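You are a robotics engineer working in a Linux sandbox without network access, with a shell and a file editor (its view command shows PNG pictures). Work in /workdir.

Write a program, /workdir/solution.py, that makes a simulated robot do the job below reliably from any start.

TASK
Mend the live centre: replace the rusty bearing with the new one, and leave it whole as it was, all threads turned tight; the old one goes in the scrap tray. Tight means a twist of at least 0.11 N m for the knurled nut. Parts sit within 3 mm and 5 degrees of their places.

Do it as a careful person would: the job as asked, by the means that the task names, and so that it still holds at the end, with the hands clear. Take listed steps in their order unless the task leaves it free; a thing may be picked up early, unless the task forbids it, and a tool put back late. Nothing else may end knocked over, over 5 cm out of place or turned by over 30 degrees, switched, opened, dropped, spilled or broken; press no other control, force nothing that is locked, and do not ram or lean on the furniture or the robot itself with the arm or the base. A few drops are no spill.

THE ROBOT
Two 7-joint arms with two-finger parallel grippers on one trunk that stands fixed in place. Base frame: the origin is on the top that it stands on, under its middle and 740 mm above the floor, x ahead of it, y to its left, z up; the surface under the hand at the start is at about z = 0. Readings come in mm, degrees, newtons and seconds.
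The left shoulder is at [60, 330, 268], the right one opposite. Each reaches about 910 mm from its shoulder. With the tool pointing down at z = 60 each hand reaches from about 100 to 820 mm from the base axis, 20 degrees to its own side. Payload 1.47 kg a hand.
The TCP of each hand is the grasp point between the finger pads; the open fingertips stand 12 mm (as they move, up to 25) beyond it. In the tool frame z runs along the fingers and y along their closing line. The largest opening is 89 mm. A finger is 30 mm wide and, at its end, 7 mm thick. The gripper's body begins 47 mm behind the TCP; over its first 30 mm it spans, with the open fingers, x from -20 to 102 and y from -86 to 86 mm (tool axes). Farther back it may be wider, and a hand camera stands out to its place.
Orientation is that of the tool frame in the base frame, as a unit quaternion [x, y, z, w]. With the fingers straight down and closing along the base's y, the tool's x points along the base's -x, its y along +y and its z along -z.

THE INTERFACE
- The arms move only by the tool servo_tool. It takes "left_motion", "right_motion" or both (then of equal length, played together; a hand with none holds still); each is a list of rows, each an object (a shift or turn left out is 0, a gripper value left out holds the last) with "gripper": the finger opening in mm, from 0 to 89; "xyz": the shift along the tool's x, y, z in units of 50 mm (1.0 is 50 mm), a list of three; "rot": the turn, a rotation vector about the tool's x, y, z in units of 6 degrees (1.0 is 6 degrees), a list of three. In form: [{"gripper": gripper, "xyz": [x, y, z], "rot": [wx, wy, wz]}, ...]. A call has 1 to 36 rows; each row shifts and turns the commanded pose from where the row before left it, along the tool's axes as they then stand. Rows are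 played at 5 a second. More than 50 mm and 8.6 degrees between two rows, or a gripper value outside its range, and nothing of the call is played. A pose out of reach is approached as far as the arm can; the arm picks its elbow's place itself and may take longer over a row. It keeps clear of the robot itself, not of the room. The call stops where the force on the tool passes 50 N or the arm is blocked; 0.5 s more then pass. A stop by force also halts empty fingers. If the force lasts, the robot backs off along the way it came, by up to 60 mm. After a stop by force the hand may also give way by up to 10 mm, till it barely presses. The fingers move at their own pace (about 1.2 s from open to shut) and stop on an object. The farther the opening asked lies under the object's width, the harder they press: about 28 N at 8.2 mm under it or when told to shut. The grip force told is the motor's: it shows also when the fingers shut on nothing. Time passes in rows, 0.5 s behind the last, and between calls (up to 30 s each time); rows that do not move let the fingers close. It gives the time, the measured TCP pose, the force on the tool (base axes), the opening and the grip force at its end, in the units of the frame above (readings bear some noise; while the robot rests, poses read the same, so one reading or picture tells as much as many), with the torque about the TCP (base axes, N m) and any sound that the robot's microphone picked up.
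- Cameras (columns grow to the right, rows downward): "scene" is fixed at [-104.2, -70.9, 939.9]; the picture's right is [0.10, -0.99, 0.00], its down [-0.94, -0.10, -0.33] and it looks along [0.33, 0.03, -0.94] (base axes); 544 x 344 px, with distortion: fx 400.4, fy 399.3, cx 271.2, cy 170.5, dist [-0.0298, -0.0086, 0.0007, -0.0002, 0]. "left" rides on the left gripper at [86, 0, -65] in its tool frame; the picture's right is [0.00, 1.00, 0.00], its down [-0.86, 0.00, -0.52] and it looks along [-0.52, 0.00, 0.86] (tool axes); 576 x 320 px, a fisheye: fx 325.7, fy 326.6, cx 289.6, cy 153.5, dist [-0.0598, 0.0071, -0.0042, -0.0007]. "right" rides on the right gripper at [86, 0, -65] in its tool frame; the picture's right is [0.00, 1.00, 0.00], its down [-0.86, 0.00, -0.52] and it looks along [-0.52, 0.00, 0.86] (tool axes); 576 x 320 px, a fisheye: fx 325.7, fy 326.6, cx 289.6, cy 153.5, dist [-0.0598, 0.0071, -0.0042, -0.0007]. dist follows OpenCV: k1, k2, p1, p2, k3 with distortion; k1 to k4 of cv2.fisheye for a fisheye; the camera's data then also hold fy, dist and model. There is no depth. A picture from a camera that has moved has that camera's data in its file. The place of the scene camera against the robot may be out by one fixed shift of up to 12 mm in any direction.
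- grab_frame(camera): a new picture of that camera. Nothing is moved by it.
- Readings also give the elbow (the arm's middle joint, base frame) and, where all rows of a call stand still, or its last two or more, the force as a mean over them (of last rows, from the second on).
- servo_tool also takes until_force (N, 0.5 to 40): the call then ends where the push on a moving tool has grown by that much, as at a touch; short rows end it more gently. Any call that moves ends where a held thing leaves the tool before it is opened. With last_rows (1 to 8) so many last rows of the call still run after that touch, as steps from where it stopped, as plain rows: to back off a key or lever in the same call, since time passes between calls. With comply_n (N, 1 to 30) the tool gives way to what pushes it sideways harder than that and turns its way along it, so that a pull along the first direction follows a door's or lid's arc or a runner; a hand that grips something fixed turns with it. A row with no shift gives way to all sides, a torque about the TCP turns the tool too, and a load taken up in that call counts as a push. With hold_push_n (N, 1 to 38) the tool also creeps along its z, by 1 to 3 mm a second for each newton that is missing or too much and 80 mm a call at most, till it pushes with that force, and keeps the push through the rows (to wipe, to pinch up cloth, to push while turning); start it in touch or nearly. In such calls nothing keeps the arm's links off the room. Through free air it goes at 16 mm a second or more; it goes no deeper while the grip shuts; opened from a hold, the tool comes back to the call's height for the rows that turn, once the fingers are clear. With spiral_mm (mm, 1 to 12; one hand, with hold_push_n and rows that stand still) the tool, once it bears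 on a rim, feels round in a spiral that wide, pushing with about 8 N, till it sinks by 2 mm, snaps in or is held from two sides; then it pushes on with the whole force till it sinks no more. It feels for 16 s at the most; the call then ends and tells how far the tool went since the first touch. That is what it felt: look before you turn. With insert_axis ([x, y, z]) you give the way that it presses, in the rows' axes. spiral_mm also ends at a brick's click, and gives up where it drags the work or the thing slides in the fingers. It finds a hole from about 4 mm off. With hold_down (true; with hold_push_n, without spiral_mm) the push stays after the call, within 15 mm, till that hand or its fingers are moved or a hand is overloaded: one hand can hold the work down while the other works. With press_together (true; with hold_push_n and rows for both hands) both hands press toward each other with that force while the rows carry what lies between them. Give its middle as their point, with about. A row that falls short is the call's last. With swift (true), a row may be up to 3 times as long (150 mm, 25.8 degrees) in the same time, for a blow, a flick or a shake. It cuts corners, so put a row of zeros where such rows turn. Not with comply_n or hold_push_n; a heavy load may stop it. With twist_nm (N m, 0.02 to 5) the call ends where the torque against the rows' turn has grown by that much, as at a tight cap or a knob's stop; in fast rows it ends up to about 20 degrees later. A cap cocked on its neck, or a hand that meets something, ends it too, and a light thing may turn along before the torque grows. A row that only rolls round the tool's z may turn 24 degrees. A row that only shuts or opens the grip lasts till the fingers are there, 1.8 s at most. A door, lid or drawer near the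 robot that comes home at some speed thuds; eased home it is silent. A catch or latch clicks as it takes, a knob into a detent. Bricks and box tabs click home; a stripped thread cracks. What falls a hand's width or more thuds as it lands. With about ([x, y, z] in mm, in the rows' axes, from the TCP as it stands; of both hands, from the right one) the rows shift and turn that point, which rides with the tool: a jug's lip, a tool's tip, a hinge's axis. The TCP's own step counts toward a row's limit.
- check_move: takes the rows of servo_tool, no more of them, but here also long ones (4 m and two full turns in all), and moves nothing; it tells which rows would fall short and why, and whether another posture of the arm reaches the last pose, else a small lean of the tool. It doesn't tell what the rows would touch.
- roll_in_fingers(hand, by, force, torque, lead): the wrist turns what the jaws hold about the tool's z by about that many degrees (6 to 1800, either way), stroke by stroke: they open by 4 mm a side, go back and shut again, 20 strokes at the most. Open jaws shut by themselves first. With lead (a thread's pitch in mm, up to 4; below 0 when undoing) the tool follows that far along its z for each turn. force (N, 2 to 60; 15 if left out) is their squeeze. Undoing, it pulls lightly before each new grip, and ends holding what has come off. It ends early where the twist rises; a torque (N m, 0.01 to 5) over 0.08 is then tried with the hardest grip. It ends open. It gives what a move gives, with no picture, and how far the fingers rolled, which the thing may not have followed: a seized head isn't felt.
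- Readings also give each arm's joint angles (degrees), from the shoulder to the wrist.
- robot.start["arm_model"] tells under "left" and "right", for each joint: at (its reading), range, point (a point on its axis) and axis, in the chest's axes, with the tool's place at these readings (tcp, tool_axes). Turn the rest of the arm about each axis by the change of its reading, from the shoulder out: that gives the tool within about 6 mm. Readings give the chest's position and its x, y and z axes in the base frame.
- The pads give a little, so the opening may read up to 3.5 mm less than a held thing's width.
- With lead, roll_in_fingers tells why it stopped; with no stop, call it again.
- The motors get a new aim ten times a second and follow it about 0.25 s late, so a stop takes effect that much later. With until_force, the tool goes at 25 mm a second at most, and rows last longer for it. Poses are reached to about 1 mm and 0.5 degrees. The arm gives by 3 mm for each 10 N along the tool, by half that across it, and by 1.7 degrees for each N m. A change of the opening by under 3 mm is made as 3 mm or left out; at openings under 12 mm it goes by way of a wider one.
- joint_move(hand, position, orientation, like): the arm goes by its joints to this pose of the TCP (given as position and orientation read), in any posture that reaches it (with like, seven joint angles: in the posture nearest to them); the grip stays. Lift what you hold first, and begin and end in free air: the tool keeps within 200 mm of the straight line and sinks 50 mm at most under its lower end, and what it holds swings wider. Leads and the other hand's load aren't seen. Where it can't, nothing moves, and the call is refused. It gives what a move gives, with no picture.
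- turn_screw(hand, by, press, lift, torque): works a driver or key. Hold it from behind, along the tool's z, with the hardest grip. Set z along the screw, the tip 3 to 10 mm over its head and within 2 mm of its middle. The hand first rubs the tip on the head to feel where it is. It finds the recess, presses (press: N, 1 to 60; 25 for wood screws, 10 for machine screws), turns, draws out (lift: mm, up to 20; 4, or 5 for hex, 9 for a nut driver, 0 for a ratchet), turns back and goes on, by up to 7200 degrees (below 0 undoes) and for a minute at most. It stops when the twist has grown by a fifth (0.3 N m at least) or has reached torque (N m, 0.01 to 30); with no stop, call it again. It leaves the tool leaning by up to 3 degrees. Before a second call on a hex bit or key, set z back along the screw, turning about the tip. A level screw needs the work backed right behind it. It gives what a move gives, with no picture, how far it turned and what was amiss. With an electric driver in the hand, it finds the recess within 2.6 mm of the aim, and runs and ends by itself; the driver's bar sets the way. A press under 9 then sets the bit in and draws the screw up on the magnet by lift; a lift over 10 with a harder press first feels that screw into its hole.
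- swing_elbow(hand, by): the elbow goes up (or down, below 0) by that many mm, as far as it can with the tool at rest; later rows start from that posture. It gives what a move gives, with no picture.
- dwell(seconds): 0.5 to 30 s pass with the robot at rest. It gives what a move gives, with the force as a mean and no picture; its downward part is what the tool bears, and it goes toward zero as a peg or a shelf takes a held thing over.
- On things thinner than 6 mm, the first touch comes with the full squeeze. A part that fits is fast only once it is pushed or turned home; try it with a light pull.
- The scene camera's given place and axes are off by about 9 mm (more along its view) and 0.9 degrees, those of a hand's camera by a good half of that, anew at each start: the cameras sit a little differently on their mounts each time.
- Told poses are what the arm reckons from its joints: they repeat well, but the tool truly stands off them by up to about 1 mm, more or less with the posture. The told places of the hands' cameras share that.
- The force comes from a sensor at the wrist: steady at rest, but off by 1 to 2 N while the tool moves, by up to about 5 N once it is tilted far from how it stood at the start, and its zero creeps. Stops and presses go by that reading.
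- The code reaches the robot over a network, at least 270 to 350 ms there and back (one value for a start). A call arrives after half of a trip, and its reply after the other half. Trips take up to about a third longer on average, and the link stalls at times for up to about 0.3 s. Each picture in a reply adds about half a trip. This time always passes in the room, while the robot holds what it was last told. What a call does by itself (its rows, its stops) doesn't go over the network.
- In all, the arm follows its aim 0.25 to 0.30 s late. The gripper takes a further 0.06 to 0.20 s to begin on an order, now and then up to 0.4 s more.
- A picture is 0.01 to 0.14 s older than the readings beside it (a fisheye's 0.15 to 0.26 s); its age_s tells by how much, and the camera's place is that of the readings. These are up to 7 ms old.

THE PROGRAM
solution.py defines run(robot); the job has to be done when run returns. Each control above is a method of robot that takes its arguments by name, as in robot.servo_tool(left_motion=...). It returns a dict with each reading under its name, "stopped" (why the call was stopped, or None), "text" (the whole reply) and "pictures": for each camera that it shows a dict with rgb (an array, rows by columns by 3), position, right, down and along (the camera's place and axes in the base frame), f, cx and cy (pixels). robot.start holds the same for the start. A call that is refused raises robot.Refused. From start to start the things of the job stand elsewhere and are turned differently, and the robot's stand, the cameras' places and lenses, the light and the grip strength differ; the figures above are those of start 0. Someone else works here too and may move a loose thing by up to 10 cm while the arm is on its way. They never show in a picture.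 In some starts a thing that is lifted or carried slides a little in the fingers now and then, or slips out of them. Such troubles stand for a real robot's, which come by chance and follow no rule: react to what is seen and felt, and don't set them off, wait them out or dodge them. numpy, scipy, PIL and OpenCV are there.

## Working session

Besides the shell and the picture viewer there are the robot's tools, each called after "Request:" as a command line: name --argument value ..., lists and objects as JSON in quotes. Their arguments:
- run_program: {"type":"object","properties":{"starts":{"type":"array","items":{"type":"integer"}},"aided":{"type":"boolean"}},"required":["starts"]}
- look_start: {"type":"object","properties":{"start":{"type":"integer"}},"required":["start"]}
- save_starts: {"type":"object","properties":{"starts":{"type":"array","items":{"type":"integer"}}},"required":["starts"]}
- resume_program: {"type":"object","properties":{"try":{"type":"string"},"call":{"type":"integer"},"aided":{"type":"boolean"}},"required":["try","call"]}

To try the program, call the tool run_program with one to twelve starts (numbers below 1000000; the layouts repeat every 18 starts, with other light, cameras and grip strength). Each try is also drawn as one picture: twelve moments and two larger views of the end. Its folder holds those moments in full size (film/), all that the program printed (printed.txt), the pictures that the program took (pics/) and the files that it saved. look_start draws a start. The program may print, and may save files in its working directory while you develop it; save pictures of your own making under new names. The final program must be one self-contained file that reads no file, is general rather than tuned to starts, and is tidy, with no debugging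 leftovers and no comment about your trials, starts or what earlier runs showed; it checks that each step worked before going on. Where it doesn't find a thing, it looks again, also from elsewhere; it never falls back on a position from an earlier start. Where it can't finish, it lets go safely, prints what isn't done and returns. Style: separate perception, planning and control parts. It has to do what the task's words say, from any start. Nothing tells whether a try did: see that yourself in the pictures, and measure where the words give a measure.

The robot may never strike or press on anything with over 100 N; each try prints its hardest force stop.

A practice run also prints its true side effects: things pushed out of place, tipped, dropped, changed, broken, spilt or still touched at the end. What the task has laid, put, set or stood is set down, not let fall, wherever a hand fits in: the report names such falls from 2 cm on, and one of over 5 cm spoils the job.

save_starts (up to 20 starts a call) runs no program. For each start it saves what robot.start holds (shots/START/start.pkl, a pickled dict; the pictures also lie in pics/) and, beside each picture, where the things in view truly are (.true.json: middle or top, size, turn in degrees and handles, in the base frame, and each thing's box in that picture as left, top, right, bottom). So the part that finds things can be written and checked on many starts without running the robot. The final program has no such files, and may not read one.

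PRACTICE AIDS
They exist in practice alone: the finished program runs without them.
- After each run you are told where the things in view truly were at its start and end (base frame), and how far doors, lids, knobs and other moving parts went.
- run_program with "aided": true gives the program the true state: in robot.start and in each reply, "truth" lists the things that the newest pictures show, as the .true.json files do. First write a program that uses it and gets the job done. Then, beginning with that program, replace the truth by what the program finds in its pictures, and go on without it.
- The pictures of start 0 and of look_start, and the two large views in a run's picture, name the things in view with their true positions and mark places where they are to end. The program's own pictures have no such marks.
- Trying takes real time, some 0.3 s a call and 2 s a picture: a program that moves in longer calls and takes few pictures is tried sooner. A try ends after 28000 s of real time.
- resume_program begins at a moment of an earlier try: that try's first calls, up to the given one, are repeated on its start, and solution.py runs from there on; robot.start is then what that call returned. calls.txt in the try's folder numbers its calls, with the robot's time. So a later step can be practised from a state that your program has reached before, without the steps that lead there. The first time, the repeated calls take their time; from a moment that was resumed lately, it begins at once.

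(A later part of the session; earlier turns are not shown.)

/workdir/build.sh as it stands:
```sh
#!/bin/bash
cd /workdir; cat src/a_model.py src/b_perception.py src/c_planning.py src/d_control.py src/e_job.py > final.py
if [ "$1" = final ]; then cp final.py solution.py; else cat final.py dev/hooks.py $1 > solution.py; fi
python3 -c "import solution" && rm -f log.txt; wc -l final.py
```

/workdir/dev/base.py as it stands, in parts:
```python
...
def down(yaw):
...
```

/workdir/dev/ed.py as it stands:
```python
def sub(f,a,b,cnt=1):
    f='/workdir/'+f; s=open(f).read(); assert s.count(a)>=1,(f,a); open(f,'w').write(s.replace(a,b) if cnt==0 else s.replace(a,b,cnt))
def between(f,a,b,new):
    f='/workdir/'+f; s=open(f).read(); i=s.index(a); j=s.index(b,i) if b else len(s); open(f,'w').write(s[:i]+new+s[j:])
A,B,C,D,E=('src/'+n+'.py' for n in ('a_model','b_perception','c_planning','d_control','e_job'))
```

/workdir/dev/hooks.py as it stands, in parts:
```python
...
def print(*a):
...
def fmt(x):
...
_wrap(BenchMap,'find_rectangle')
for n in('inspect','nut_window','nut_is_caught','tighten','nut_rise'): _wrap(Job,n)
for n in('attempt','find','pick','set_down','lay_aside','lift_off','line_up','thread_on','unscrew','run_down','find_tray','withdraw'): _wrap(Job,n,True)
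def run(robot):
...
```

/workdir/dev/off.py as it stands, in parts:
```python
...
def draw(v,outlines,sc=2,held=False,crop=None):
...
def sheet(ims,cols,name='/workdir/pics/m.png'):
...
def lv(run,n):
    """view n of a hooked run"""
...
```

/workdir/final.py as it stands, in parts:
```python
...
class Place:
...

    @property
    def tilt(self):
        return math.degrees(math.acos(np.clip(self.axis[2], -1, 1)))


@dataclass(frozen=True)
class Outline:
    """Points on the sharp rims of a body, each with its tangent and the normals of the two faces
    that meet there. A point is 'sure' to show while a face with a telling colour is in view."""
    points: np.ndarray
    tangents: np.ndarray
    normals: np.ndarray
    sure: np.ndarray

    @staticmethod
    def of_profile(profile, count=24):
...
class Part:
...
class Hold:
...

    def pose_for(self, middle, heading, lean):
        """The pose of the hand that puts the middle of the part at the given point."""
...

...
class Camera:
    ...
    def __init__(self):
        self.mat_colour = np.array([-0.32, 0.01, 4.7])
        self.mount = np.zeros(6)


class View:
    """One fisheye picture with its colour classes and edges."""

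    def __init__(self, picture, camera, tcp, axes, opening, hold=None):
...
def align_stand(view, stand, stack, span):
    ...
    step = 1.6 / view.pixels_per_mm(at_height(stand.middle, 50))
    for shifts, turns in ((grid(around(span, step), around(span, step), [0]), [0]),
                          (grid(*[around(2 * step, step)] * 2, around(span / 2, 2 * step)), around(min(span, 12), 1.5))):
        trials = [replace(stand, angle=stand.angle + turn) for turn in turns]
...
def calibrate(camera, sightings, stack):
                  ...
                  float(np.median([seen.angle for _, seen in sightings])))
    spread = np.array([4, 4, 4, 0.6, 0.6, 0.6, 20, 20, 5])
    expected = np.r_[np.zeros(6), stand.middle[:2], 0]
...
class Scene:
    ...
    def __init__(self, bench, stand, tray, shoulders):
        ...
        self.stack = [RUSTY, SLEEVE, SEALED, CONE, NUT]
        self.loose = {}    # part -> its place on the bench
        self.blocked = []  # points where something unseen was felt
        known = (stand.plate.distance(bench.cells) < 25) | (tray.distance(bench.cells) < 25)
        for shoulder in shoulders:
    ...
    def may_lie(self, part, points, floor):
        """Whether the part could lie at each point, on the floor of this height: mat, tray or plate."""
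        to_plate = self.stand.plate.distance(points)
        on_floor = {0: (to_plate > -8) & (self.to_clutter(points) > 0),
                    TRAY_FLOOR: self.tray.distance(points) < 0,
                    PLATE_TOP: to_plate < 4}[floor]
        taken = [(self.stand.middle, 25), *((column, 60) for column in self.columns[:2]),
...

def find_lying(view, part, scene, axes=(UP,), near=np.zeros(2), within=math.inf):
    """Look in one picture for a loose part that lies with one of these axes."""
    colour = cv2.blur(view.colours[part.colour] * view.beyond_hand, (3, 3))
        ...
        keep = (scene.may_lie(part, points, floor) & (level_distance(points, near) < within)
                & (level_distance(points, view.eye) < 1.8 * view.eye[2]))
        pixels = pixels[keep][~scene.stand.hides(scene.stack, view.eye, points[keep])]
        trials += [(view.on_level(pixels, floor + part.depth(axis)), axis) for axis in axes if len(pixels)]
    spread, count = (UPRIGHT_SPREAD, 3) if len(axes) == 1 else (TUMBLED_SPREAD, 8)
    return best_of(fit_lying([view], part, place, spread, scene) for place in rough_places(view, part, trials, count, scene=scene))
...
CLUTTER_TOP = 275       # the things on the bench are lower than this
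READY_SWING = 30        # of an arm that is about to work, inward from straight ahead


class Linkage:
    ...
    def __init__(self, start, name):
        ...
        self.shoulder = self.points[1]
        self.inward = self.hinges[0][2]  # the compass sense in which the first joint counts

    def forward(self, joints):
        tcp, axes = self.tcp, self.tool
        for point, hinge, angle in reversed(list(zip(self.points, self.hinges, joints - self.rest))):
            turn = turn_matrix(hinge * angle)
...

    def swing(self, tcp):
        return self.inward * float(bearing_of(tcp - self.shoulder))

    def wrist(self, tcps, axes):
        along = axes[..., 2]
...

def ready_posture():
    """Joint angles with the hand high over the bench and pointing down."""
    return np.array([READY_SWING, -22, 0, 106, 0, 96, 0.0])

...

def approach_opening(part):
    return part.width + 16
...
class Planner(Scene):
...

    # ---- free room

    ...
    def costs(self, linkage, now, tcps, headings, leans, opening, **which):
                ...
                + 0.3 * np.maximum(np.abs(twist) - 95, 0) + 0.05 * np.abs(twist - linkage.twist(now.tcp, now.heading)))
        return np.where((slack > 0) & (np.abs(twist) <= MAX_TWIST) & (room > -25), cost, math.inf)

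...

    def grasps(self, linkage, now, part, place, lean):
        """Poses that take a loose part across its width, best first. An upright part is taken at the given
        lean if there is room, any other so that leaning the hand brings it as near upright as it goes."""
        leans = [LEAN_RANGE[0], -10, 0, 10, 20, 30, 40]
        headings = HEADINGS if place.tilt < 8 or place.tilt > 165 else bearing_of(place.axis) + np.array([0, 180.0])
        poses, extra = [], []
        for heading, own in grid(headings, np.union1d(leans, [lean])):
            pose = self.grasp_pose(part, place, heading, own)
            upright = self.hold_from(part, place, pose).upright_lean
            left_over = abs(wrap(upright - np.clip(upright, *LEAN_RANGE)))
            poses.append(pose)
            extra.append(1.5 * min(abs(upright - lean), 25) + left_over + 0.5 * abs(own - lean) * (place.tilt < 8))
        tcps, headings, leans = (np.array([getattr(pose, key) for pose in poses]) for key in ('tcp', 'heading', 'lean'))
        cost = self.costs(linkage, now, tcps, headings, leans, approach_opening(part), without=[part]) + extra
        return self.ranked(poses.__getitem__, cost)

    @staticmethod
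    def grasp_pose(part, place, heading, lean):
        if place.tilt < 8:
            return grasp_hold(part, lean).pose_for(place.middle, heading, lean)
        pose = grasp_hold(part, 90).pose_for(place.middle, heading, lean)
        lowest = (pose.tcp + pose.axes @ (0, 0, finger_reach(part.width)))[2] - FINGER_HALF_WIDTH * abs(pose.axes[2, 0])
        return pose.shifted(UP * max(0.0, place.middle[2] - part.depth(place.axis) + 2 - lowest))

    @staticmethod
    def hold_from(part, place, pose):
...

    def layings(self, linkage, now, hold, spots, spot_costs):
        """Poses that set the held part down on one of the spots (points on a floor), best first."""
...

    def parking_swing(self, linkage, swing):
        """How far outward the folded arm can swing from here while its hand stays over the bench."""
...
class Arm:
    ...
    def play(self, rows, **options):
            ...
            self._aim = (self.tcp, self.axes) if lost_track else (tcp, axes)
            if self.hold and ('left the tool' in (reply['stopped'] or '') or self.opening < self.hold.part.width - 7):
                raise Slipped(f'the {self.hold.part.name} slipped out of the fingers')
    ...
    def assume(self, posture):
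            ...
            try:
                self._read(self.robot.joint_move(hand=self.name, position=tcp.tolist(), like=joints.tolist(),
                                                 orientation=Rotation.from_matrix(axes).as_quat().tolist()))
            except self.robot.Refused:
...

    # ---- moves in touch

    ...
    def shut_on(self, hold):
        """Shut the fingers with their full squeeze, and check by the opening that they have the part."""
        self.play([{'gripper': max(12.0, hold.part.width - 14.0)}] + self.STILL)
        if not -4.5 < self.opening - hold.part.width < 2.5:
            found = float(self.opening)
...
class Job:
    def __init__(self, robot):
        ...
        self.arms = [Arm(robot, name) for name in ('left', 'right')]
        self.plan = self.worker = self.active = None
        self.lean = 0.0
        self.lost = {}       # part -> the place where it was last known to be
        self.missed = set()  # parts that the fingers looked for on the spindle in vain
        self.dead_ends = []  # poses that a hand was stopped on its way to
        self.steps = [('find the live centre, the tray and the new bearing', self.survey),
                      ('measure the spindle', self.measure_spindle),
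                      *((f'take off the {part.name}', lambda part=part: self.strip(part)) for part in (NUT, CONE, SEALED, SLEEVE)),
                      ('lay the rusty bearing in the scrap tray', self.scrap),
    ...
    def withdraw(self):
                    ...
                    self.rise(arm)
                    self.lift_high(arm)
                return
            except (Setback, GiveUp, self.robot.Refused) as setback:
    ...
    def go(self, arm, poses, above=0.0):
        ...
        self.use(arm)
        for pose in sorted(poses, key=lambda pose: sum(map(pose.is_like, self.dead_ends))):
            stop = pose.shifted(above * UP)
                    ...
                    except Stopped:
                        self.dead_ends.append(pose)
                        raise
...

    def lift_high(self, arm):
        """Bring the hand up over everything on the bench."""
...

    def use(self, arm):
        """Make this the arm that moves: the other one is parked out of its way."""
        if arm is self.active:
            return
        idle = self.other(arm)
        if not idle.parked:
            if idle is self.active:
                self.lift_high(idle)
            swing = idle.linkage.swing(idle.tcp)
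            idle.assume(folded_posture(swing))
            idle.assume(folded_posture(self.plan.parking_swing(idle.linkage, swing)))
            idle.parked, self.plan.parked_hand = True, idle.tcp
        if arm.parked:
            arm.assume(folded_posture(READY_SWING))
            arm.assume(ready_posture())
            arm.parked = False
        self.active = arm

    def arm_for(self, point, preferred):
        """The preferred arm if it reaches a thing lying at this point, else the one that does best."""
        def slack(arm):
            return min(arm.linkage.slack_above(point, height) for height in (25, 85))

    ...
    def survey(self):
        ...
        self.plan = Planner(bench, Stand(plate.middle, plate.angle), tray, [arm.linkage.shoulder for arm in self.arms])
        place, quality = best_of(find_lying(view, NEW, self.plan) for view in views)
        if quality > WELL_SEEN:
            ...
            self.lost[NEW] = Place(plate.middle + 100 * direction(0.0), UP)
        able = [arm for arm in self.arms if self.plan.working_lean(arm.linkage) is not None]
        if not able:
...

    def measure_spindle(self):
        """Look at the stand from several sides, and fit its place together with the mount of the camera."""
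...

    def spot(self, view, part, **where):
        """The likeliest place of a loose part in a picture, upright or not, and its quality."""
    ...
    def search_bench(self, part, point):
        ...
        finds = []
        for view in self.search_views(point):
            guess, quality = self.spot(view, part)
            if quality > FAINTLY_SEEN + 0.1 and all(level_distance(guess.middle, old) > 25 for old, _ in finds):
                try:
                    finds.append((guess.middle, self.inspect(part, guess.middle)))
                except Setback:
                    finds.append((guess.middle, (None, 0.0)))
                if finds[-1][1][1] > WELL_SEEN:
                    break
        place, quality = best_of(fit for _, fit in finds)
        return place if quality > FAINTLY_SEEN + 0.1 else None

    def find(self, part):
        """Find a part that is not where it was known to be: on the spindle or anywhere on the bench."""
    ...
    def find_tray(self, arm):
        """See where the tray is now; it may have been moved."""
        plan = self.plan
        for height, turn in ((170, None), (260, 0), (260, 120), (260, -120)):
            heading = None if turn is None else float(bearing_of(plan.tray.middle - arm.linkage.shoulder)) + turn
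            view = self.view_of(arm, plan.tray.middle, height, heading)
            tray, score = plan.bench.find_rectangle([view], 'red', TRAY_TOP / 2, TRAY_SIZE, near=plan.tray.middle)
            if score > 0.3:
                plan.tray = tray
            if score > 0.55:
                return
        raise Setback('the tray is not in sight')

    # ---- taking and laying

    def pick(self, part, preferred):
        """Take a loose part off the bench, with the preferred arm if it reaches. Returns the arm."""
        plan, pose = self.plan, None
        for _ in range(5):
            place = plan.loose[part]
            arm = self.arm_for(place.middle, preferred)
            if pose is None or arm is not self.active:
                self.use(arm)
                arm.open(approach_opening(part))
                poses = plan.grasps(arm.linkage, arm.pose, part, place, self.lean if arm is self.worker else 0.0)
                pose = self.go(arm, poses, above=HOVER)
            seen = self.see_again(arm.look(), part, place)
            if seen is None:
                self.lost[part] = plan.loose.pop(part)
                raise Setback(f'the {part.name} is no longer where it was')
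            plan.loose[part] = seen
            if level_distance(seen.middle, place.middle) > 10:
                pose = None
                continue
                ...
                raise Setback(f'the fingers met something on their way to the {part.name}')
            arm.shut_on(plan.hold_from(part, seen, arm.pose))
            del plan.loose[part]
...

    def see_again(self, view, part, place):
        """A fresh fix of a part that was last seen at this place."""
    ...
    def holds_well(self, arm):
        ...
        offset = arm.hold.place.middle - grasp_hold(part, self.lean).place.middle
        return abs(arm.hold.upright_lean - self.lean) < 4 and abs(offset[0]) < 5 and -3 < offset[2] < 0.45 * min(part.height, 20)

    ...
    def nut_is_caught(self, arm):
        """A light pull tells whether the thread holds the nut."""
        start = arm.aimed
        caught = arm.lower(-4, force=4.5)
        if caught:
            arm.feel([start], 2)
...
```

View /workdir/pics/m.png

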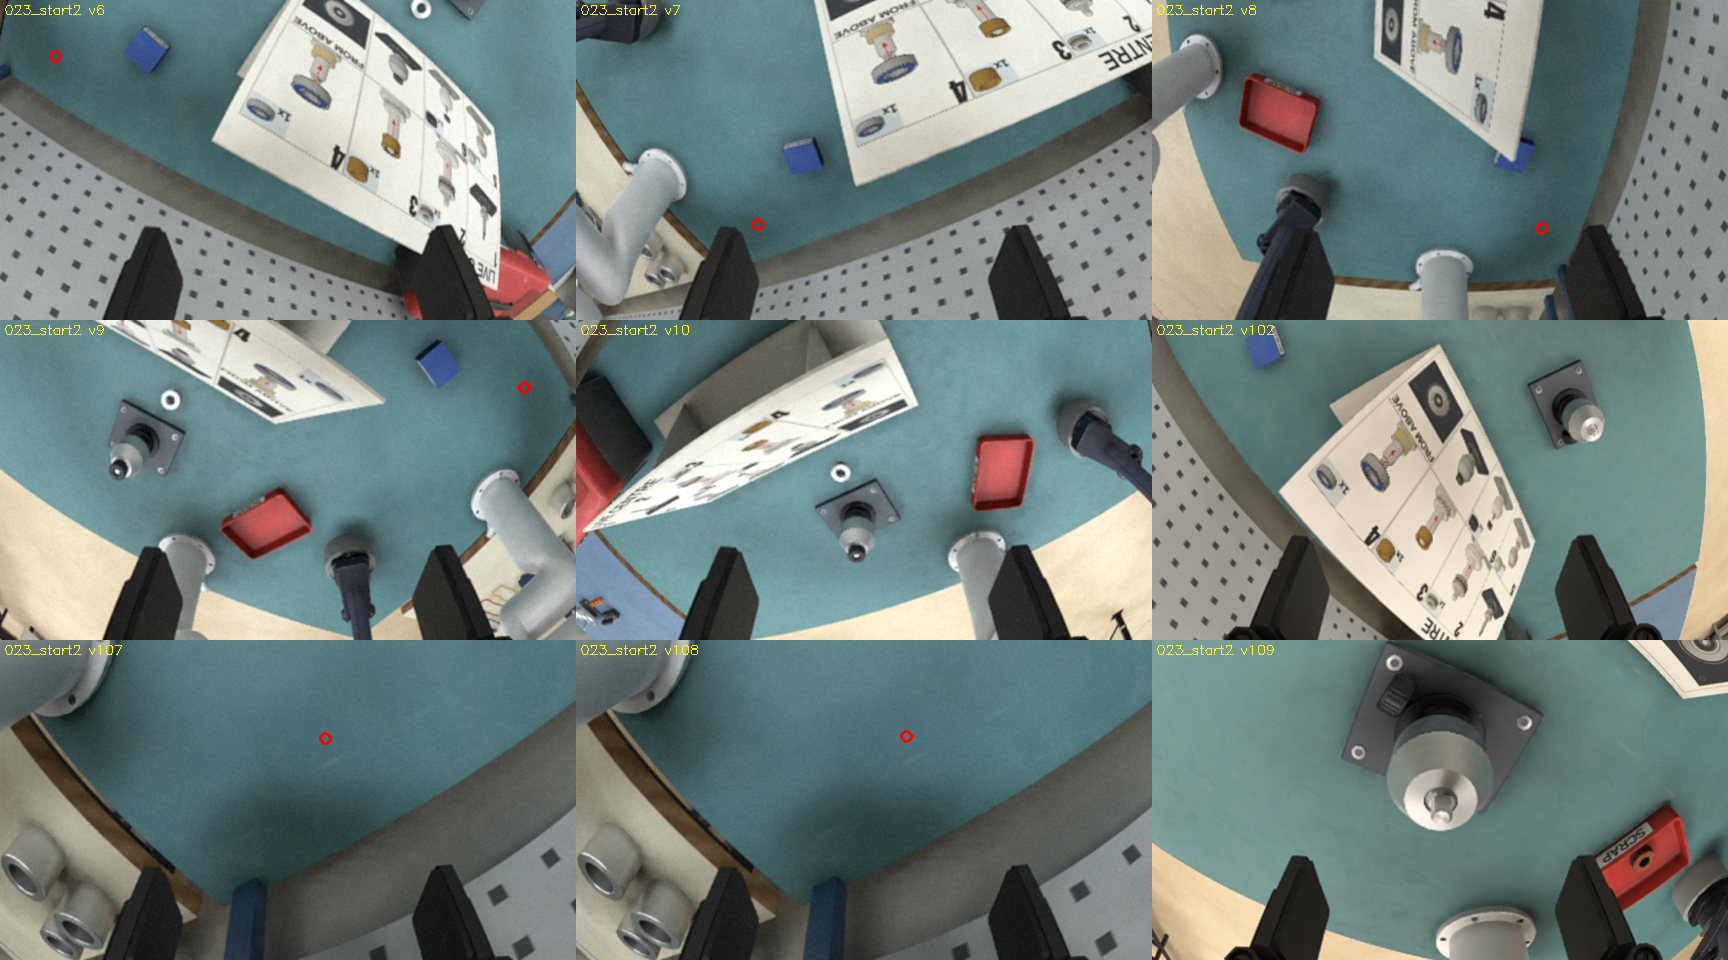

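```bash
cd /workdir && python3 - <<'E'
exec(open('dev/off.py').read())
ims=[]
for n in (87,101,109,96,103):
    v=lv('/workdir/runs/023_start2',n)
    logs=np.log(cv2.GaussianBlur(v.rgb.astype(np.float32),(0,0),0.8)+4); light=logs[...,1]-v.camera.mat_colour[2]
    g=v.stand.middle+grid(around(60,2),around(60,2),[10]); g=g[(v.stand.plate.distance(g)<-3)&(level_distance(g,v.stand.middle)>34)]
    g=g[~v.stand.hides(v.stack,v.eye,g)]
    pl=v.sample(light,v.project(g))
    ax=direction(20.); A=axes_along(ax); m=np.array([370,308,24.])
    pts=m+NUT.skin@A.T; f=(unit(v.eye-pts)*(NUT.skin_normals@A.T)).sum(-1)>0.3
    nl=v.sample(light,v.project(pts[f]))
    print(n,'plate',np.percentile(pl,[10,25,50,75,90]),'nut',np.percentile(nl,[10,25,50,75,90]),'black on plate',v.sample(v.colours['black'],v.project(g)).mean())
    c=np.round(v.project(m)).astype(int); L=np.clip((light+1.6)/1.8*255,0,255).astype(np.uint8); L=np.pad(L,60)[c[1]:c[1]+120,c[0]:c[0]+120]
    ims.append(cv2.applyColorMap(cv2.resize(L,None,fx=3,fy=3),cv2.COLORMAP_JET))
sheet(ims,5)
E
```

```text
87 plate [-0.97 -0.71 -0.49 -0.36 -0.31] nut [-1.13 -1.07 -0.83 -0.58 -0.55] black on plate 0.98335475
101 plate [-1.17 -0.78 -0.39 -0.25 -0.16] nut [-1.32 -1.24 -1.08 -0.82 -0.79] black on plate 0.97444934
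109 plate [-1.2  -0.88 -0.54 -0.45 -0.38] nut [-1.44 -1.23 -1.02 -0.89 -0.77] black on plate 0.9946377
96 plate [-0.59 -0.28 -0.08  0.    0.  ] nut [-2.27 -1.31 -0.83 -0.62 -0.27] black on plate 0.5297719
103 plate [-1.06 -0.57 -0.42 -0.36 -0.33] nut [-2.13 -1.77 -1.2  -0.7  -0.62] black on plate 0.997921
```

View /workdir/pics/m.png

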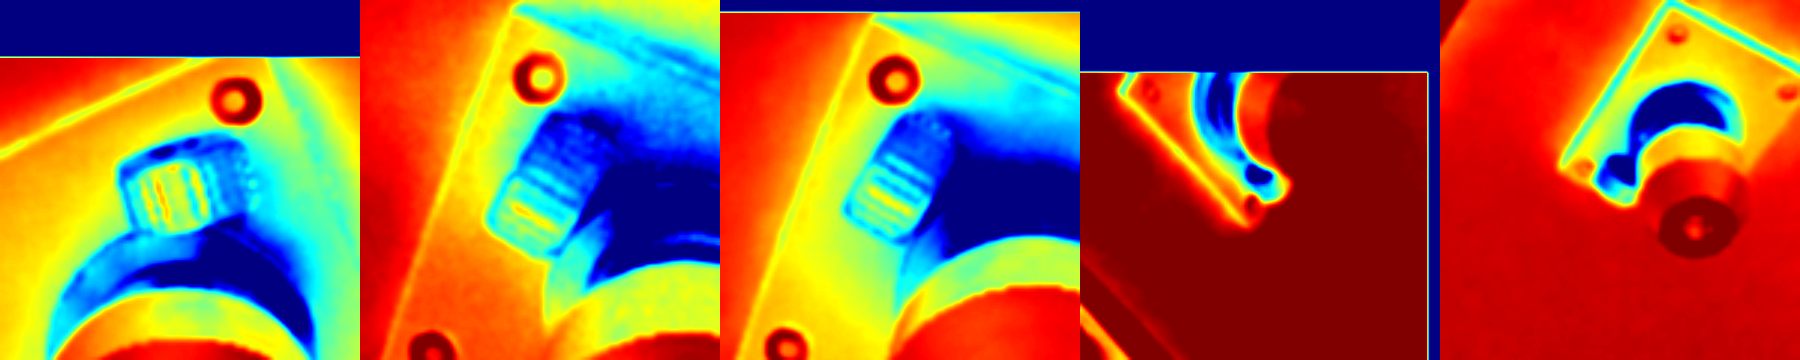

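```bash
cd /workdir && python3 - <<'E'
exec(open('dev/off.py').read())
r='/workdir/runs/023_start25'; p=plan_of(r); ims=[]; c=np.array([456,773,12.])
print('clutter',p.to_clutter(c),'wall',p.to_wall(c))
for n in nviews(r)[25:70]:
    v=lv(r,n); u=v.project(c)
    if 0<u[0]<576 and 0<u[1]<320 and v.d['call']>201 and level_distance(c,v.eye)<1.8*v.eye[2]:
        print(n,v.hand,v.tcp,u,fmt(find_lying(v,SLEEVE,p)) if 0 else find_lying(v,SLEEVE,p,resting_axes(SLEEVE))); ims.append(draw(v,[],sc=3,crop=(c,200)))
m=cv2.cvtColor((np.clip(p.clutter,0,100)*2.5).astype(np.uint8),cv2.COLOR_GRAY2BGR); i=((c[:2]-p.bench.CORNER)/4).astype(int); cv2.circle(m,(i[1],i[0]),3,(0,0,255),-1)
ims=ims[:3]+[cv2.resize(m[::-1,::-1],(400,400))]
sheet(ims,len(ims))
E
```

```text
clutter 15.384499 wall 16.316292
38 right [257.2 170.7 299.8] [ 11.91 198.39] (Place(middle=array([453.85, 764.77,  12.12]), axis=array([ 0.98, -0.18,  0.03])), 0.4925646252235015)
41 left [384.9 729.8 148.9] [397.31 142.47] (Place(middle=array([445.27, 780.22,  11.4 ]), axis=array([ 0.31, -0.39,  0.87])), 0.6521939887440329)
42 left [371.7 704.7 149.8] [440.48  89.48] (Place(middle=array([457.09, 772.19,  11.54]), axis=array([-0.96,  0.27, -0.05])), 0.63512348768461)
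43 left [313.3  76.2 400.1] [544.91 200.07] (Place(middle=array([456.96, 769.02,  11.17]), axis=array([0.23, 0.  , 0.97])), 0.43603968455564196)
44 left [314.5  75.5 400. ] [305.8  318.82] (Place(middle=array([453.71, 754.06,  13.87]), axis=array([-0.67, -0.42,  0.62])), 0.16948560690919584)
45 left [314.6  75.3 399.6] [ 56.58 222.78] (Place(middle=array([449.91, 726.04,  11.63]), axis=array([-0.98,  0.07, -0.21])), 0.1831750003305776)
51 left [413.8 392.6 399.6] [143.24 188.87] (Place(middle=array([192.05, 864.04,  13.77]), axis=array([0.27, 0.77, 0.57])), 0.04493914064563095)
52 left [414.3 392.2 399.4] [335.88 234.66] (Place(middle=array([450.86, 761.05,  11.79]), axis=array([-0.94,  0.34,  0.  ])), 0.5505916739825207)
70 left [314.3  76.2 399.9] [544.98 199.33] (Place(middle=array([456.97, 769.17,  10.56]), axis=array([0.22, 0.01, 0.98])), 0.31439449163964317)
```

View /workdir/pics/m.png

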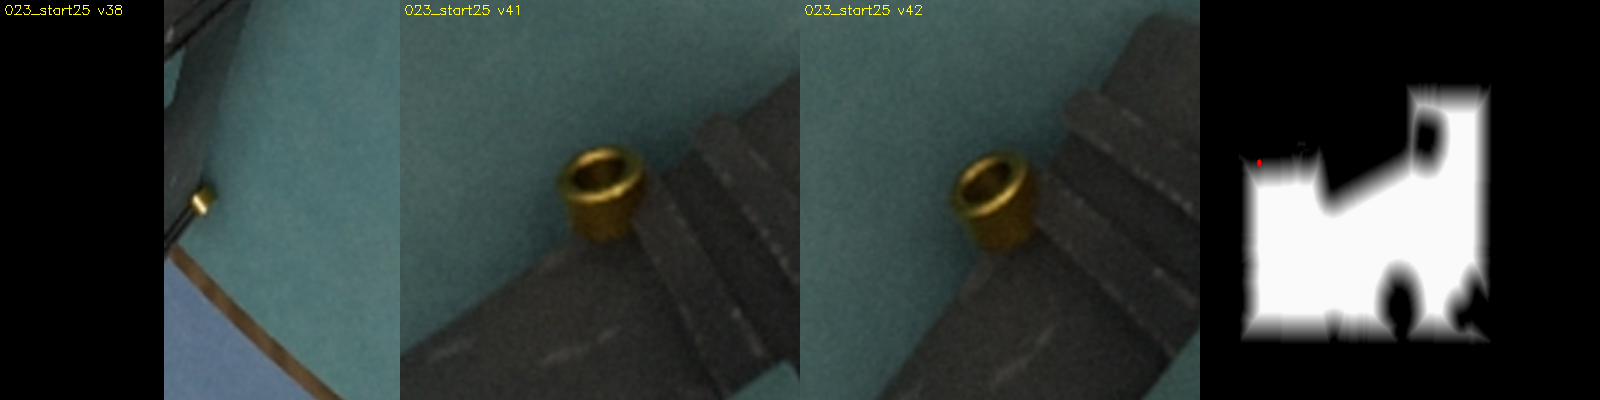

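```bash
cd /workdir && cat > /tmp/e.py <<'EOF'
exec(open('/workdir/dev/ed.py').read())
# ---- model
between(A,"    @property\n    def upright_lean","    def pose_for",'''    @property
    def by_faces(self):
        """Whether the fingers press on its two faces instead of across its width."""
        return abs(self.place.axis[1]) > 0.7

    @property
    def width(self):
        return self.part.height if self.by_faces else self.part.width

    @property
    def upright_lean(self):
        """The lean of the hand at which the part stands upright; zero where no lean does that."""
        return 0.0 if self.by_faces else math.degrees(math.atan2(self.place.axis[0], -self.place.axis[2]))

''')
# ---- perception
sub(B,'''        self.mount = np.zeros(6)
''','''        self.mount = np.zeros(6)

    @property
    def calibrated(self):
        return self.mount.any()
''')
sub(B,'''((grid(around(span, step), around(span, step), [0]), [0]),
                          (grid(*[around(2 * step, step)] * 2, around(span / 2, 2 * step)), around(min(span, 12), 1.5))):''','''((grid(around(span, step), around(span, step), around(0.6 * span, 14)), [0]),
                          (grid(*[around(2 * step, step)] * 2, around(span / 2, 2 * step)), around(min(span, 12), 1.5))):''')
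sub(B,"spread = np.array([4, 4, 4, 0.6, 0.6, 0.6, 20, 20, 5])","spread = np.array([4, 4, 8, 0.6, 0.6, 0.6, 20, 20, 5])")
sub(B,"        self.blocked = []  # points where something unseen was felt\n","")
sub(B,"        self.loose = {}    # part","        self.loose = {}  # part")
sub(B,'''        to_plate = self.stand.plate.distance(points)
        on_floor = {0: (to_plate > -8) & (self.to_clutter(points) > 0),
                    TRAY_FLOOR: self.tray.distance(points) < 0,
''','''        to_plate, to_tray = self.stand.plate.distance(points), self.tray.distance(points)
        on_floor = {0: (to_plate > -8) & (to_tray > 0) & (self.to_clutter(points) > 0),
                    TRAY_FLOOR: to_tray < 0,
''')
sub(B,'''near=np.zeros(2), within=math.inf):
    """Look in one picture for a loose part that lies with one of these axes."""''','''near=np.zeros(2), within=math.inf, apart_from=()):
    """Look in one picture for a loose part that lies with one of these axes, near a point and apart from others."""''')
sub(B,'''                & (level_distance(points, view.eye) < 1.8 * view.eye[2]))
''','''                & (level_distance(points, view.eye) < 1.8 * view.eye[2]))
        for point in apart_from:
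            keep &= level_distance(points, point) > 25
''')
# ---- planning
sub(C,"READY_SWING = 30        # of an arm that is about to work, inward from straight ahead\n","")
sub(C,'''        self.inward = self.hinges[0][2]  # the compass sense in which the first joint counts
''','''        self.inward = self.hinges[0][2]  # the compass sense in which the first joint counts
        outward = float(bearing_of(self.tcp - self.shoulder))
        self.home_swing = self.inward * outward  # the hand starts in free air, this far inward from straight ahead
        self.home = Pose(at_height(self.shoulder + 350 * direction(outward), 400), outward)
''')
between(C,"    def swing(self, tcp):","    def wrist(",'')
sub(C,'''def ready_posture():
    """Joint angles with the hand high over the bench and pointing down."""
    return np.array([READY_SWING,''','''def ready_posture(swing):
    """Joint angles with the hand high over the bench and pointing down, the arm swung inward by this much."""
    return np.array([swing,''')
between(C,"def approach_opening(","    # ---- free room",'''def approach_opening(thing):
    """The opening with which the fingers go round a part, or round a hold on it."""
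    return thing.width + 16


def grasp_hold(part, lean):
    """How an upright part is to sit in fingers with this lean, their lowest corner short of its underside."""
    up = tool_axes(0.0, lean).T @ UP
    tip = np.array([0, 0, finger_reach(part.width)])
    corner = tip - np.sign(up[0]) * np.array([FINGER_HALF_WIDTH, 0, 0])
    contact = tip + (corner - tip) * np.interp(abs(lean), (0, 10, 25, 40), (0, 0.35, 0.35, 0.6))
    return Hold(part, Place(contact + up * (part.height / 2 - part.tips - (contact - corner) @ up), up))


def grasp_pose(part, place, heading, lean, width):
    """The pose that takes a loose part with the fingers this far apart."""
    if place.tilt < 8:
        return grasp_hold(part, lean).pose_for(place.middle, heading, lean)
    axes = tool_axes(heading, lean)
    tip = place.middle + 0.6 * part.radius * axes[:, 2]
    lowest = tip[2] - FINGER_HALF_WIDTH * abs(axes[2, 0])
    rise = max(0.0, place.middle[2] - part.depth(place.axis) + 2 - lowest)
    return Pose(tip + rise * UP - finger_reach(width) * axes[:, 2], heading, lean)


def hold_from(part, place, pose):
    """How the part will sit in the fingers when they shut on it at this pose."""
    axis = place.axis @ pose.axes
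    axis = unit(axis * ((0, 1, 0) if abs(axis[1]) > 0.7 else (1, 0, 1)))
    if not part.one_way and abs(wrap(math.degrees(math.atan2(axis[0], -axis[2])) - np.mean(LEAN_RANGE))) > 90:
        axis = -axis
    return Hold(part, Place((place.middle - pose.tcp) @ pose.axes * (1, 0, 1), axis))


class Planner(Scene):
    """Picks poses, places and routes that keep clear of what is in the scene."""

    def __init__(self, *scene):
        super().__init__(*scene)
        self.parked_hand = None  # where the idle hand hangs
        self.blocked = []        # points on the bench where something unseen was felt
        self.dead_ends = []      # poses that a hand was stopped on its way to

''')
sub(C,'''        return np.where((slack > 0) & (np.abs(twist)''','''        for end in self.dead_ends:
            cost += 60 * (np.linalg.norm(tcps - end.tcp, axis=-1) < 40) * (np.abs(wrap(2 * (headings - end.heading))) < 50)
        return np.where((slack > 0) & (np.abs(twist)''')
between(C,"    def grasps(","    def layings(",'''    def grasps(self, linkage, now, part, place, lean):
        """Poses that take a loose part, best first. It is taken across its width: an upright part at the given lean,
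        any other so that leaning the hand brings it as near upright as it goes. Where room is short, it may be
        taken at another lean, off the middle of the pads or, if it lies on its side, by its faces."""
        along = bearing_of(place.axis) + np.array([0, 180.0])
        ways = [(part.width, HEADINGS if place.tilt < 8 or place.tilt > 165 else along)]
        if 60 < place.tilt < 120:
            ways.append((part.height, along + 90))
        poses, costs = [], []
        for width, headings in ways:
            options, extra = [], []
            for heading, own in grid(headings, np.union1d([LEAN_RANGE[0], -10, 0, 10, 20, 30, 40], [lean])):
                pose = grasp_pose(part, place, heading, own, width)
                hold = hold_from(part, place, pose)
                left_over = abs(wrap(hold.upright_lean - np.clip(hold.upright_lean, *LEAN_RANGE)))
                cost = 100 if hold.by_faces else 1.5 * min(abs(hold.upright_lean - lean), 25) + left_over
                for offset in (0, -5, 5, -10, 10):
                    options.append(pose.shifted(offset * direction(heading)))
                    extra.append(cost + 0.3 * abs(own - lean) + 0.4 * offset ** 2 + 2 * abs(offset))
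            tcps, headings, leans = (np.array([getattr(pose, key) for pose in options]) for key in ('tcp', 'heading', 'lean'))
            poses += options
            costs.append(self.costs(linkage, now, tcps, headings, leans, width + 16, without=[part]) + extra)
        return self.ranked(poses.__getitem__, np.concatenate(costs))

''')
between(C,"    def parking_swing",None,'''    def parking_swing(self, linkage):
        """How far outward the folded arm can swing while its hand stays over the bench."""
        discs, swing = hand_discs(FULL_OPENING), linkage.home_swing
        while swing > -80:
            tcp, axes = linkage.forward(folded_posture(swing - 5))
            if (self.to_wall(tcp + discs[:, :3] @ axes.T) < discs[:, 3]).any():
                break
            swing -= 5
        return swing
''')
# ---- control
sub(D,"self.opening < self.hold.part.width - 7","self.opening < self.hold.width - 7")
between(D,"            try:\n                self._read(self.robot.joint_move","    # ---- moves in touch",'''            try:
                reply = self.robot.joint_move(hand=self.name, position=tcp.tolist(), like=joints.tolist(),
                                              orientation=Rotation.from_matrix(axes).as_quat().tolist())
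            except self.robot.Refused:
                return
            self._read(reply)
            self._resync(1)
            if reply['stopped']:
                raise Stopped(f'the {self.name} arm met something')

''')
sub(D,"max(12.0, hold.part.width - 14.0)","max(0.0, hold.width - 14.0)")
sub(D,"self.opening - hold.part.width < 2.5","self.opening - hold.width < 2.5")
# ---- job
sub(E,"        self.dead_ends = []  # poses that a hand was stopped on its way to\n","        self.overview = []   # pictures of the whole bench\n")
sub(E,"sorted(poses, key=lambda pose: sum(map(pose.is_like, self.dead_ends)))","poses")
sub(E,"self.dead_ends.append(pose)","self.plan.dead_ends.append(pose)")
sub(E,'''('find the live centre, the tray and the new bearing', self.survey),
                      ('measure the spindle', self.measure_spindle),
''','''('find the live centre and the scrap tray', self.survey),
                      ('measure the spindle', self.measure_spindle),
                      ('find the new bearing', self.find_new),
''')
sub(E,"                    self.lift_high(arm)\n","                    self.go(arm, [arm.linkage.home])\n")
between(E,"    def lift_high(","    def arm_for",'''    def use(self, arm):
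        """Make this the arm that moves: the other one is folded up and swung out of its way."""
        if arm is self.active:
            return
        idle = self.other(arm)
        if not idle.parked:
            if idle is self.active:
                self.go(idle, [idle.linkage.home])
            idle.assume(folded_posture(idle.linkage.home_swing))
            idle.assume(folded_posture(self.plan.parking_swing(idle.linkage)))
            idle.parked, self.plan.parked_hand = True, idle.tcp
        self.active = None
        if arm.parked:
            arm.assume(folded_posture(arm.linkage.home_swing))
            arm.assume(ready_posture(arm.linkage.home_swing))
            arm.parked = False
        self.active = arm
        if arm is not self.worker and not arm.camera.calibrated:
            with suppress(Setback):
                self.study_stand(arm)

''')
sub(E,"        self.active = None\n        if arm.parked","        if arm.parked")
between(E,"        place, quality = best_of(find_lying(view, NEW","        able = [",'''        self.overview = views
''')
between(E,"    def measure_spindle(","    def spot(",'''    def study_stand(self, arm):
        """Look at the stand from all round, from high up and then from close by. Its place, which is
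        returned, is fitted together with the mount of this arm's camera."""
        stand, stack, views, sense = self.plan.stand, self.plan.stack, [], arm.winding
        outward = float(bearing_of(stand.middle - arm.linkage.shoulder))
        for height, span, twists in ((260, 24, (110, 0, -110)), (150, 8, (-110, -40, 110, 40))):
            views += [self.view_of(arm, stand.middle, height, outward + sense * twist) for twist in twists]
            fits = [(view, *align_stand(view, stand, stack, span)) for view in views]
            sightings = [(view, seen) for view, seen, quality in fits if quality > 0.45]
            if len(sightings) < 0.65 * len(views):
                raise Setback('the live centre is not recognised from close by')
            stand, quality = calibrate(arm.camera, sightings, stack)
        if quality < 0.5:
            raise Setback('the pictures of the live centre do not agree')
        return stand

    def measure_spindle(self):
        self.use(self.worker)
        self.plan.stand = self.study_stand(self.worker)
        self.lean = self.plan.working_lean(self.worker.linkage)
        if self.lean is None:
            raise GiveUp('the hand has no room at the spindle')

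    def find_new(self):
        place, quality = best_of(find_lying(view, NEW, self.plan) for view in self.overview)
        if quality < WELL_SEEN:
            place = self.search_bench(NEW, self.plan.stand.middle)
        if place is None:
            raise Setback('the new bearing is nowhere to be seen')
        self.plan.loose[NEW] = place

''')
between(E,"        for view in self.search_views(point):","        place, quality = best_of(fit for",'''        for view in self.search_views(point):
            for _ in range(2):
                guess, quality = self.spot(view, part, apart_from=[old for old, _ in finds])
                if quality < FAINTLY_SEEN + 0.1:
                    break
                try:
                    place, quality = self.inspect(part, guess.middle)
                except Setback:
                    place, quality = guess, 0.0
                if quality > WELL_SEEN:
                    return place
                finds.append((guess.middle, (place, quality)))
''')
between(E,"        plan, pose = self.plan, None\n","    def see_again",'''        plan = self.plan
        for _ in range(6):
            place = plan.loose[part]
            arm = self.arm_for(place.middle, preferred)
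            self.use(arm)
            arm.open(approach_opening(part))
            pose = self.go(arm, plan.grasps(arm.linkage, arm.pose, part, place, self.lean if arm is self.worker else 0.0), above=HOVER)
            seen = self.see_again(arm.look(), part, place)
            if seen is None:
                self.lost[part] = plan.loose.pop(part)
                raise Setback(f'the {part.name} is no longer where it was')
            plan.loose[part] = seen
            if level_distance(seen.middle, place.middle) < 4:
                self.take(arm, part, pose.shifted(seen.middle - place.middle))
                return arm
        raise Setback(f'the {part.name} does not stay put')

    def take(self, arm, part, pose):
        """From above the pose, go down round the loose part, shut the fingers and lift it."""
        plan, place = self.plan, self.plan.loose[part]
        arm.open(approach_opening(hold_from(part, place, pose)))
        arm.settle(pose.shifted(max(part.depth(place.axis) + part.depth(-place.axis) + 5, TRAY_TOP + 2) * UP), tolerance=0.7)
        if arm.lower(arm.aimed.tcp[2] - pose.tcp[2], step=2.5, force=5) and arm.tcp[2] > pose.tcp[2] + 2.5:
            plan.dead_ends.append(pose)
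            raise Setback(f'the fingers met something on their way to the {part.name}')
        arm.shut_on(hold_from(part, place, arm.pose))
        del plan.loose[part]
        arm.hold, _ = learn_hold(arm.look(), arm.hold, plan.stand)
        self.rise(arm)

''')
sub(E,"plan.hold_from(","hold_from(",0)
sub(E,'''        return abs(arm.hold.upright_lean - self.lean) < 4 and abs(offset[0]) < 5 and -3 < offset[2] < 0.45 * min(part.height, 20)''','''        return (not arm.hold.by_faces and abs(arm.hold.upright_lean - self.lean) < 4
                and abs(offset[0]) < 6 and -3 < offset[2] < 0.45 * min(part.height, 20))''')
sub(E,'''        start = arm.aimed
        caught = arm.lower(-4, force=4.5)
''','''        start, height = arm.aimed, arm.tcp[2]
        caught = arm.lower(-5, force=4.5) or arm.tcp[2] < height + 2
''')
sub('dev/hooks.py',"'attempt','find','pick',","'attempt','find','pick','take',")
sub('dev/hooks.py',"'inspect','nut_window'","'inspect','study_stand','nut_window'")
EOF
python3 /tmp/e.py && ./build.sh && grep -n "lift_high\|READY_SWING\|\.swing(" final.py; sed -n '/def use/,/def arm_for/p;/def withdraw/,/getting about/p' src/e_job.py
```

```text
1948 final.py
    def withdraw(self):
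        """Leave with empty hands, clear of everything."""
        arm = self.active
        for _ in range(3):
            try:
                if arm and arm.hold:
                    self.lay_aside(arm)
                if arm:
                    self.rise(arm)
                    self.go(arm, [arm.linkage.home])
                return
            except (Setback, GiveUp, self.robot.Refused) as setback:
                self.back_off(isinstance(setback, Slipped))

    # ---- getting about
    def use(self, arm):
        """Make this the arm that moves: the other one is folded up and swung out of its way."""
        if arm is self.active:
            return
        idle = self.other(arm)
        if not idle.parked:
            if idle is self.active:
                self.go(idle, [idle.linkage.home])
            idle.assume(folded_posture(idle.linkage.home_swing))
            idle.assume(folded_posture(self.plan.parking_swing(idle.linkage)))
            idle.parked, self.plan.parked_hand = True, idle.tcp
        if arm.parked:
            arm.assume(folded_posture(arm.linkage.home_swing))
            arm.assume(ready_posture(arm.linkage.home_swing))
            arm.parked = False
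        self.active = arm
        if arm is not self.worker and not arm.camera.calibrated:
            with suppress(Setback):
                self.study_stand(arm)

    def arm_for(self, point, preferred):
```

```bash
cd /workdir && cat > /tmp/e.py <<'EOF'
exec(open('/workdir/dev/ed.py').read())
sub(E,"        if arm is self.active:\n            return\n        idle","        if arm is self.active and not arm.parked:\n            return\n        idle")
EOF
python3 /tmp/e.py; cat > dev/p5.py <<'E'
exec(open('/workdir/dev/off.py').read())
r='/workdir/runs/023_start2'; p=plan_of(r)
def on_plate(view,part,scene,count=8):
    st=scene.stand
    g=st.middle+grid(around(80,1.5),around(80,1.5),[0]); g=g[(st.plate.distance(g)<2)&(level_distance(g,st.middle)>36)]
    g=g[~st.hides(scene.stack,view.eye,g+UP*25)]
    trials=[(g+UP*(PLATE_TOP+part.depth(a)),a) for a in [UP]+resting_axes(part)]
    out=[]
    for pl in rough_places(view,part,trials,count):
        q,e=fit_place([view],part,pl,TUMBLED_SPREAD if pl.tilt>8 else UPRIGHT_SPREAD,st)
        out.append((q,e,float(outline_scores(view,part.outline.moved(np.zeros(3),axes_along(q.axis)),q.middle))))
    return out
ims=[]
for n in (87,101,109):
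    v=lv(r,n); p.stack=v.stack; t=time.time()
    o=on_plate(v,NUT,p)
    print(n,time.time()-t,[(q.middle.round().tolist(),round(q.tilt),round(e,2),round(s,2)) for q,e,s in o])
    q=max(o,key=lambda x:x[1])[0]
    tp,e=fit_place([v],NUT,Place(np.array([370,308,24.]),direction(20.)),TUMBLED_SPREAD,p.stand); print('  true',tp,e,outline_scores(v,NUT.outline.moved(np.zeros(3),axes_along(tp.axis)),tp.middle))
    ims.append(draw(v,[pout(NUT,q),pout(NUT,tp)],sc=3,crop=([350,300,20],250)))
sheet(ims,3)
E
python3 dev/p5.py
```

```text
87 3.6669554710388184 [([386.0, 313.0, 23.0], 90, 0.85, 0.47), ([372.0, 305.0, 23.0], 90, 0.69, 0.47), ([395.0, 305.0, 22.0], 26, 0.58, 0.46), ([391.0, 303.0, 18.0], 0, 0.47, 0.42), ([371.0, 307.0, 23.0], 89, 0.72, 0.47), ([376.0, 303.0, 23.0], 89, 0.56, 0.37), ([385.0, 315.0, 23.0], 92, 0.76, 0.44), ([367.0, 312.0, 23.0], 86, 0.56, 0.39)]
  true Place(middle=array([370.7 , 306.98,  23.84]), axis=array([0.91, 0.42, 0.02])) 0.6092119411701097 0.3826320899687474
101 3.968766450881958 [([371.0, 304.0, 24.0], 89, 0.82, 0.46), ([369.0, 306.0, 23.0], 93, 0.8, 0.46), ([368.0, 306.0, 23.0], 95, 0.82, 0.45), ([391.0, 299.0, 18.0], 0, 0.52, 0.39), ([388.0, 302.0, 22.0], 43, 0.58, 0.37), ([373.0, 301.0, 24.0], 92, 0.73, 0.46), ([325.0, 228.0, 23.0], 32, 0.43, 0.32), ([385.0, 300.0, 25.0], 53, 0.55, 0.36)]
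  true Place(middle=array([371.29, 306.34,  24.19]), axis=array([0.87, 0.48, 0.12])) 0.38914140423819416 0.3004613411463421
109 3.9492015838623047 [([372.0, 305.0, 23.0], 91, 0.77, 0.5), ([368.0, 310.0, 23.0], 95, 0.78, 0.47), ([374.0, 302.0, 23.0], 91, 0.72, 0.47), ([391.0, 300.0, 18.0], 0, 0.47, 0.44), ([389.0, 297.0, 22.0], 27, 0.59, 0.4), ([388.0, 302.0, 22.0], 33, 0.49, 0.38), ([386.0, 300.0, 25.0], 53, 0.57, 0.37), ([367.0, 311.0, 23.0], 94, 0.76, 0.45)]
  true Place(middle=array([371.54, 303.85,  23.67]), axis=array([ 0.9 ,  0.43, -0.02])) 0.5350773648242289 0.26867086695998693
```

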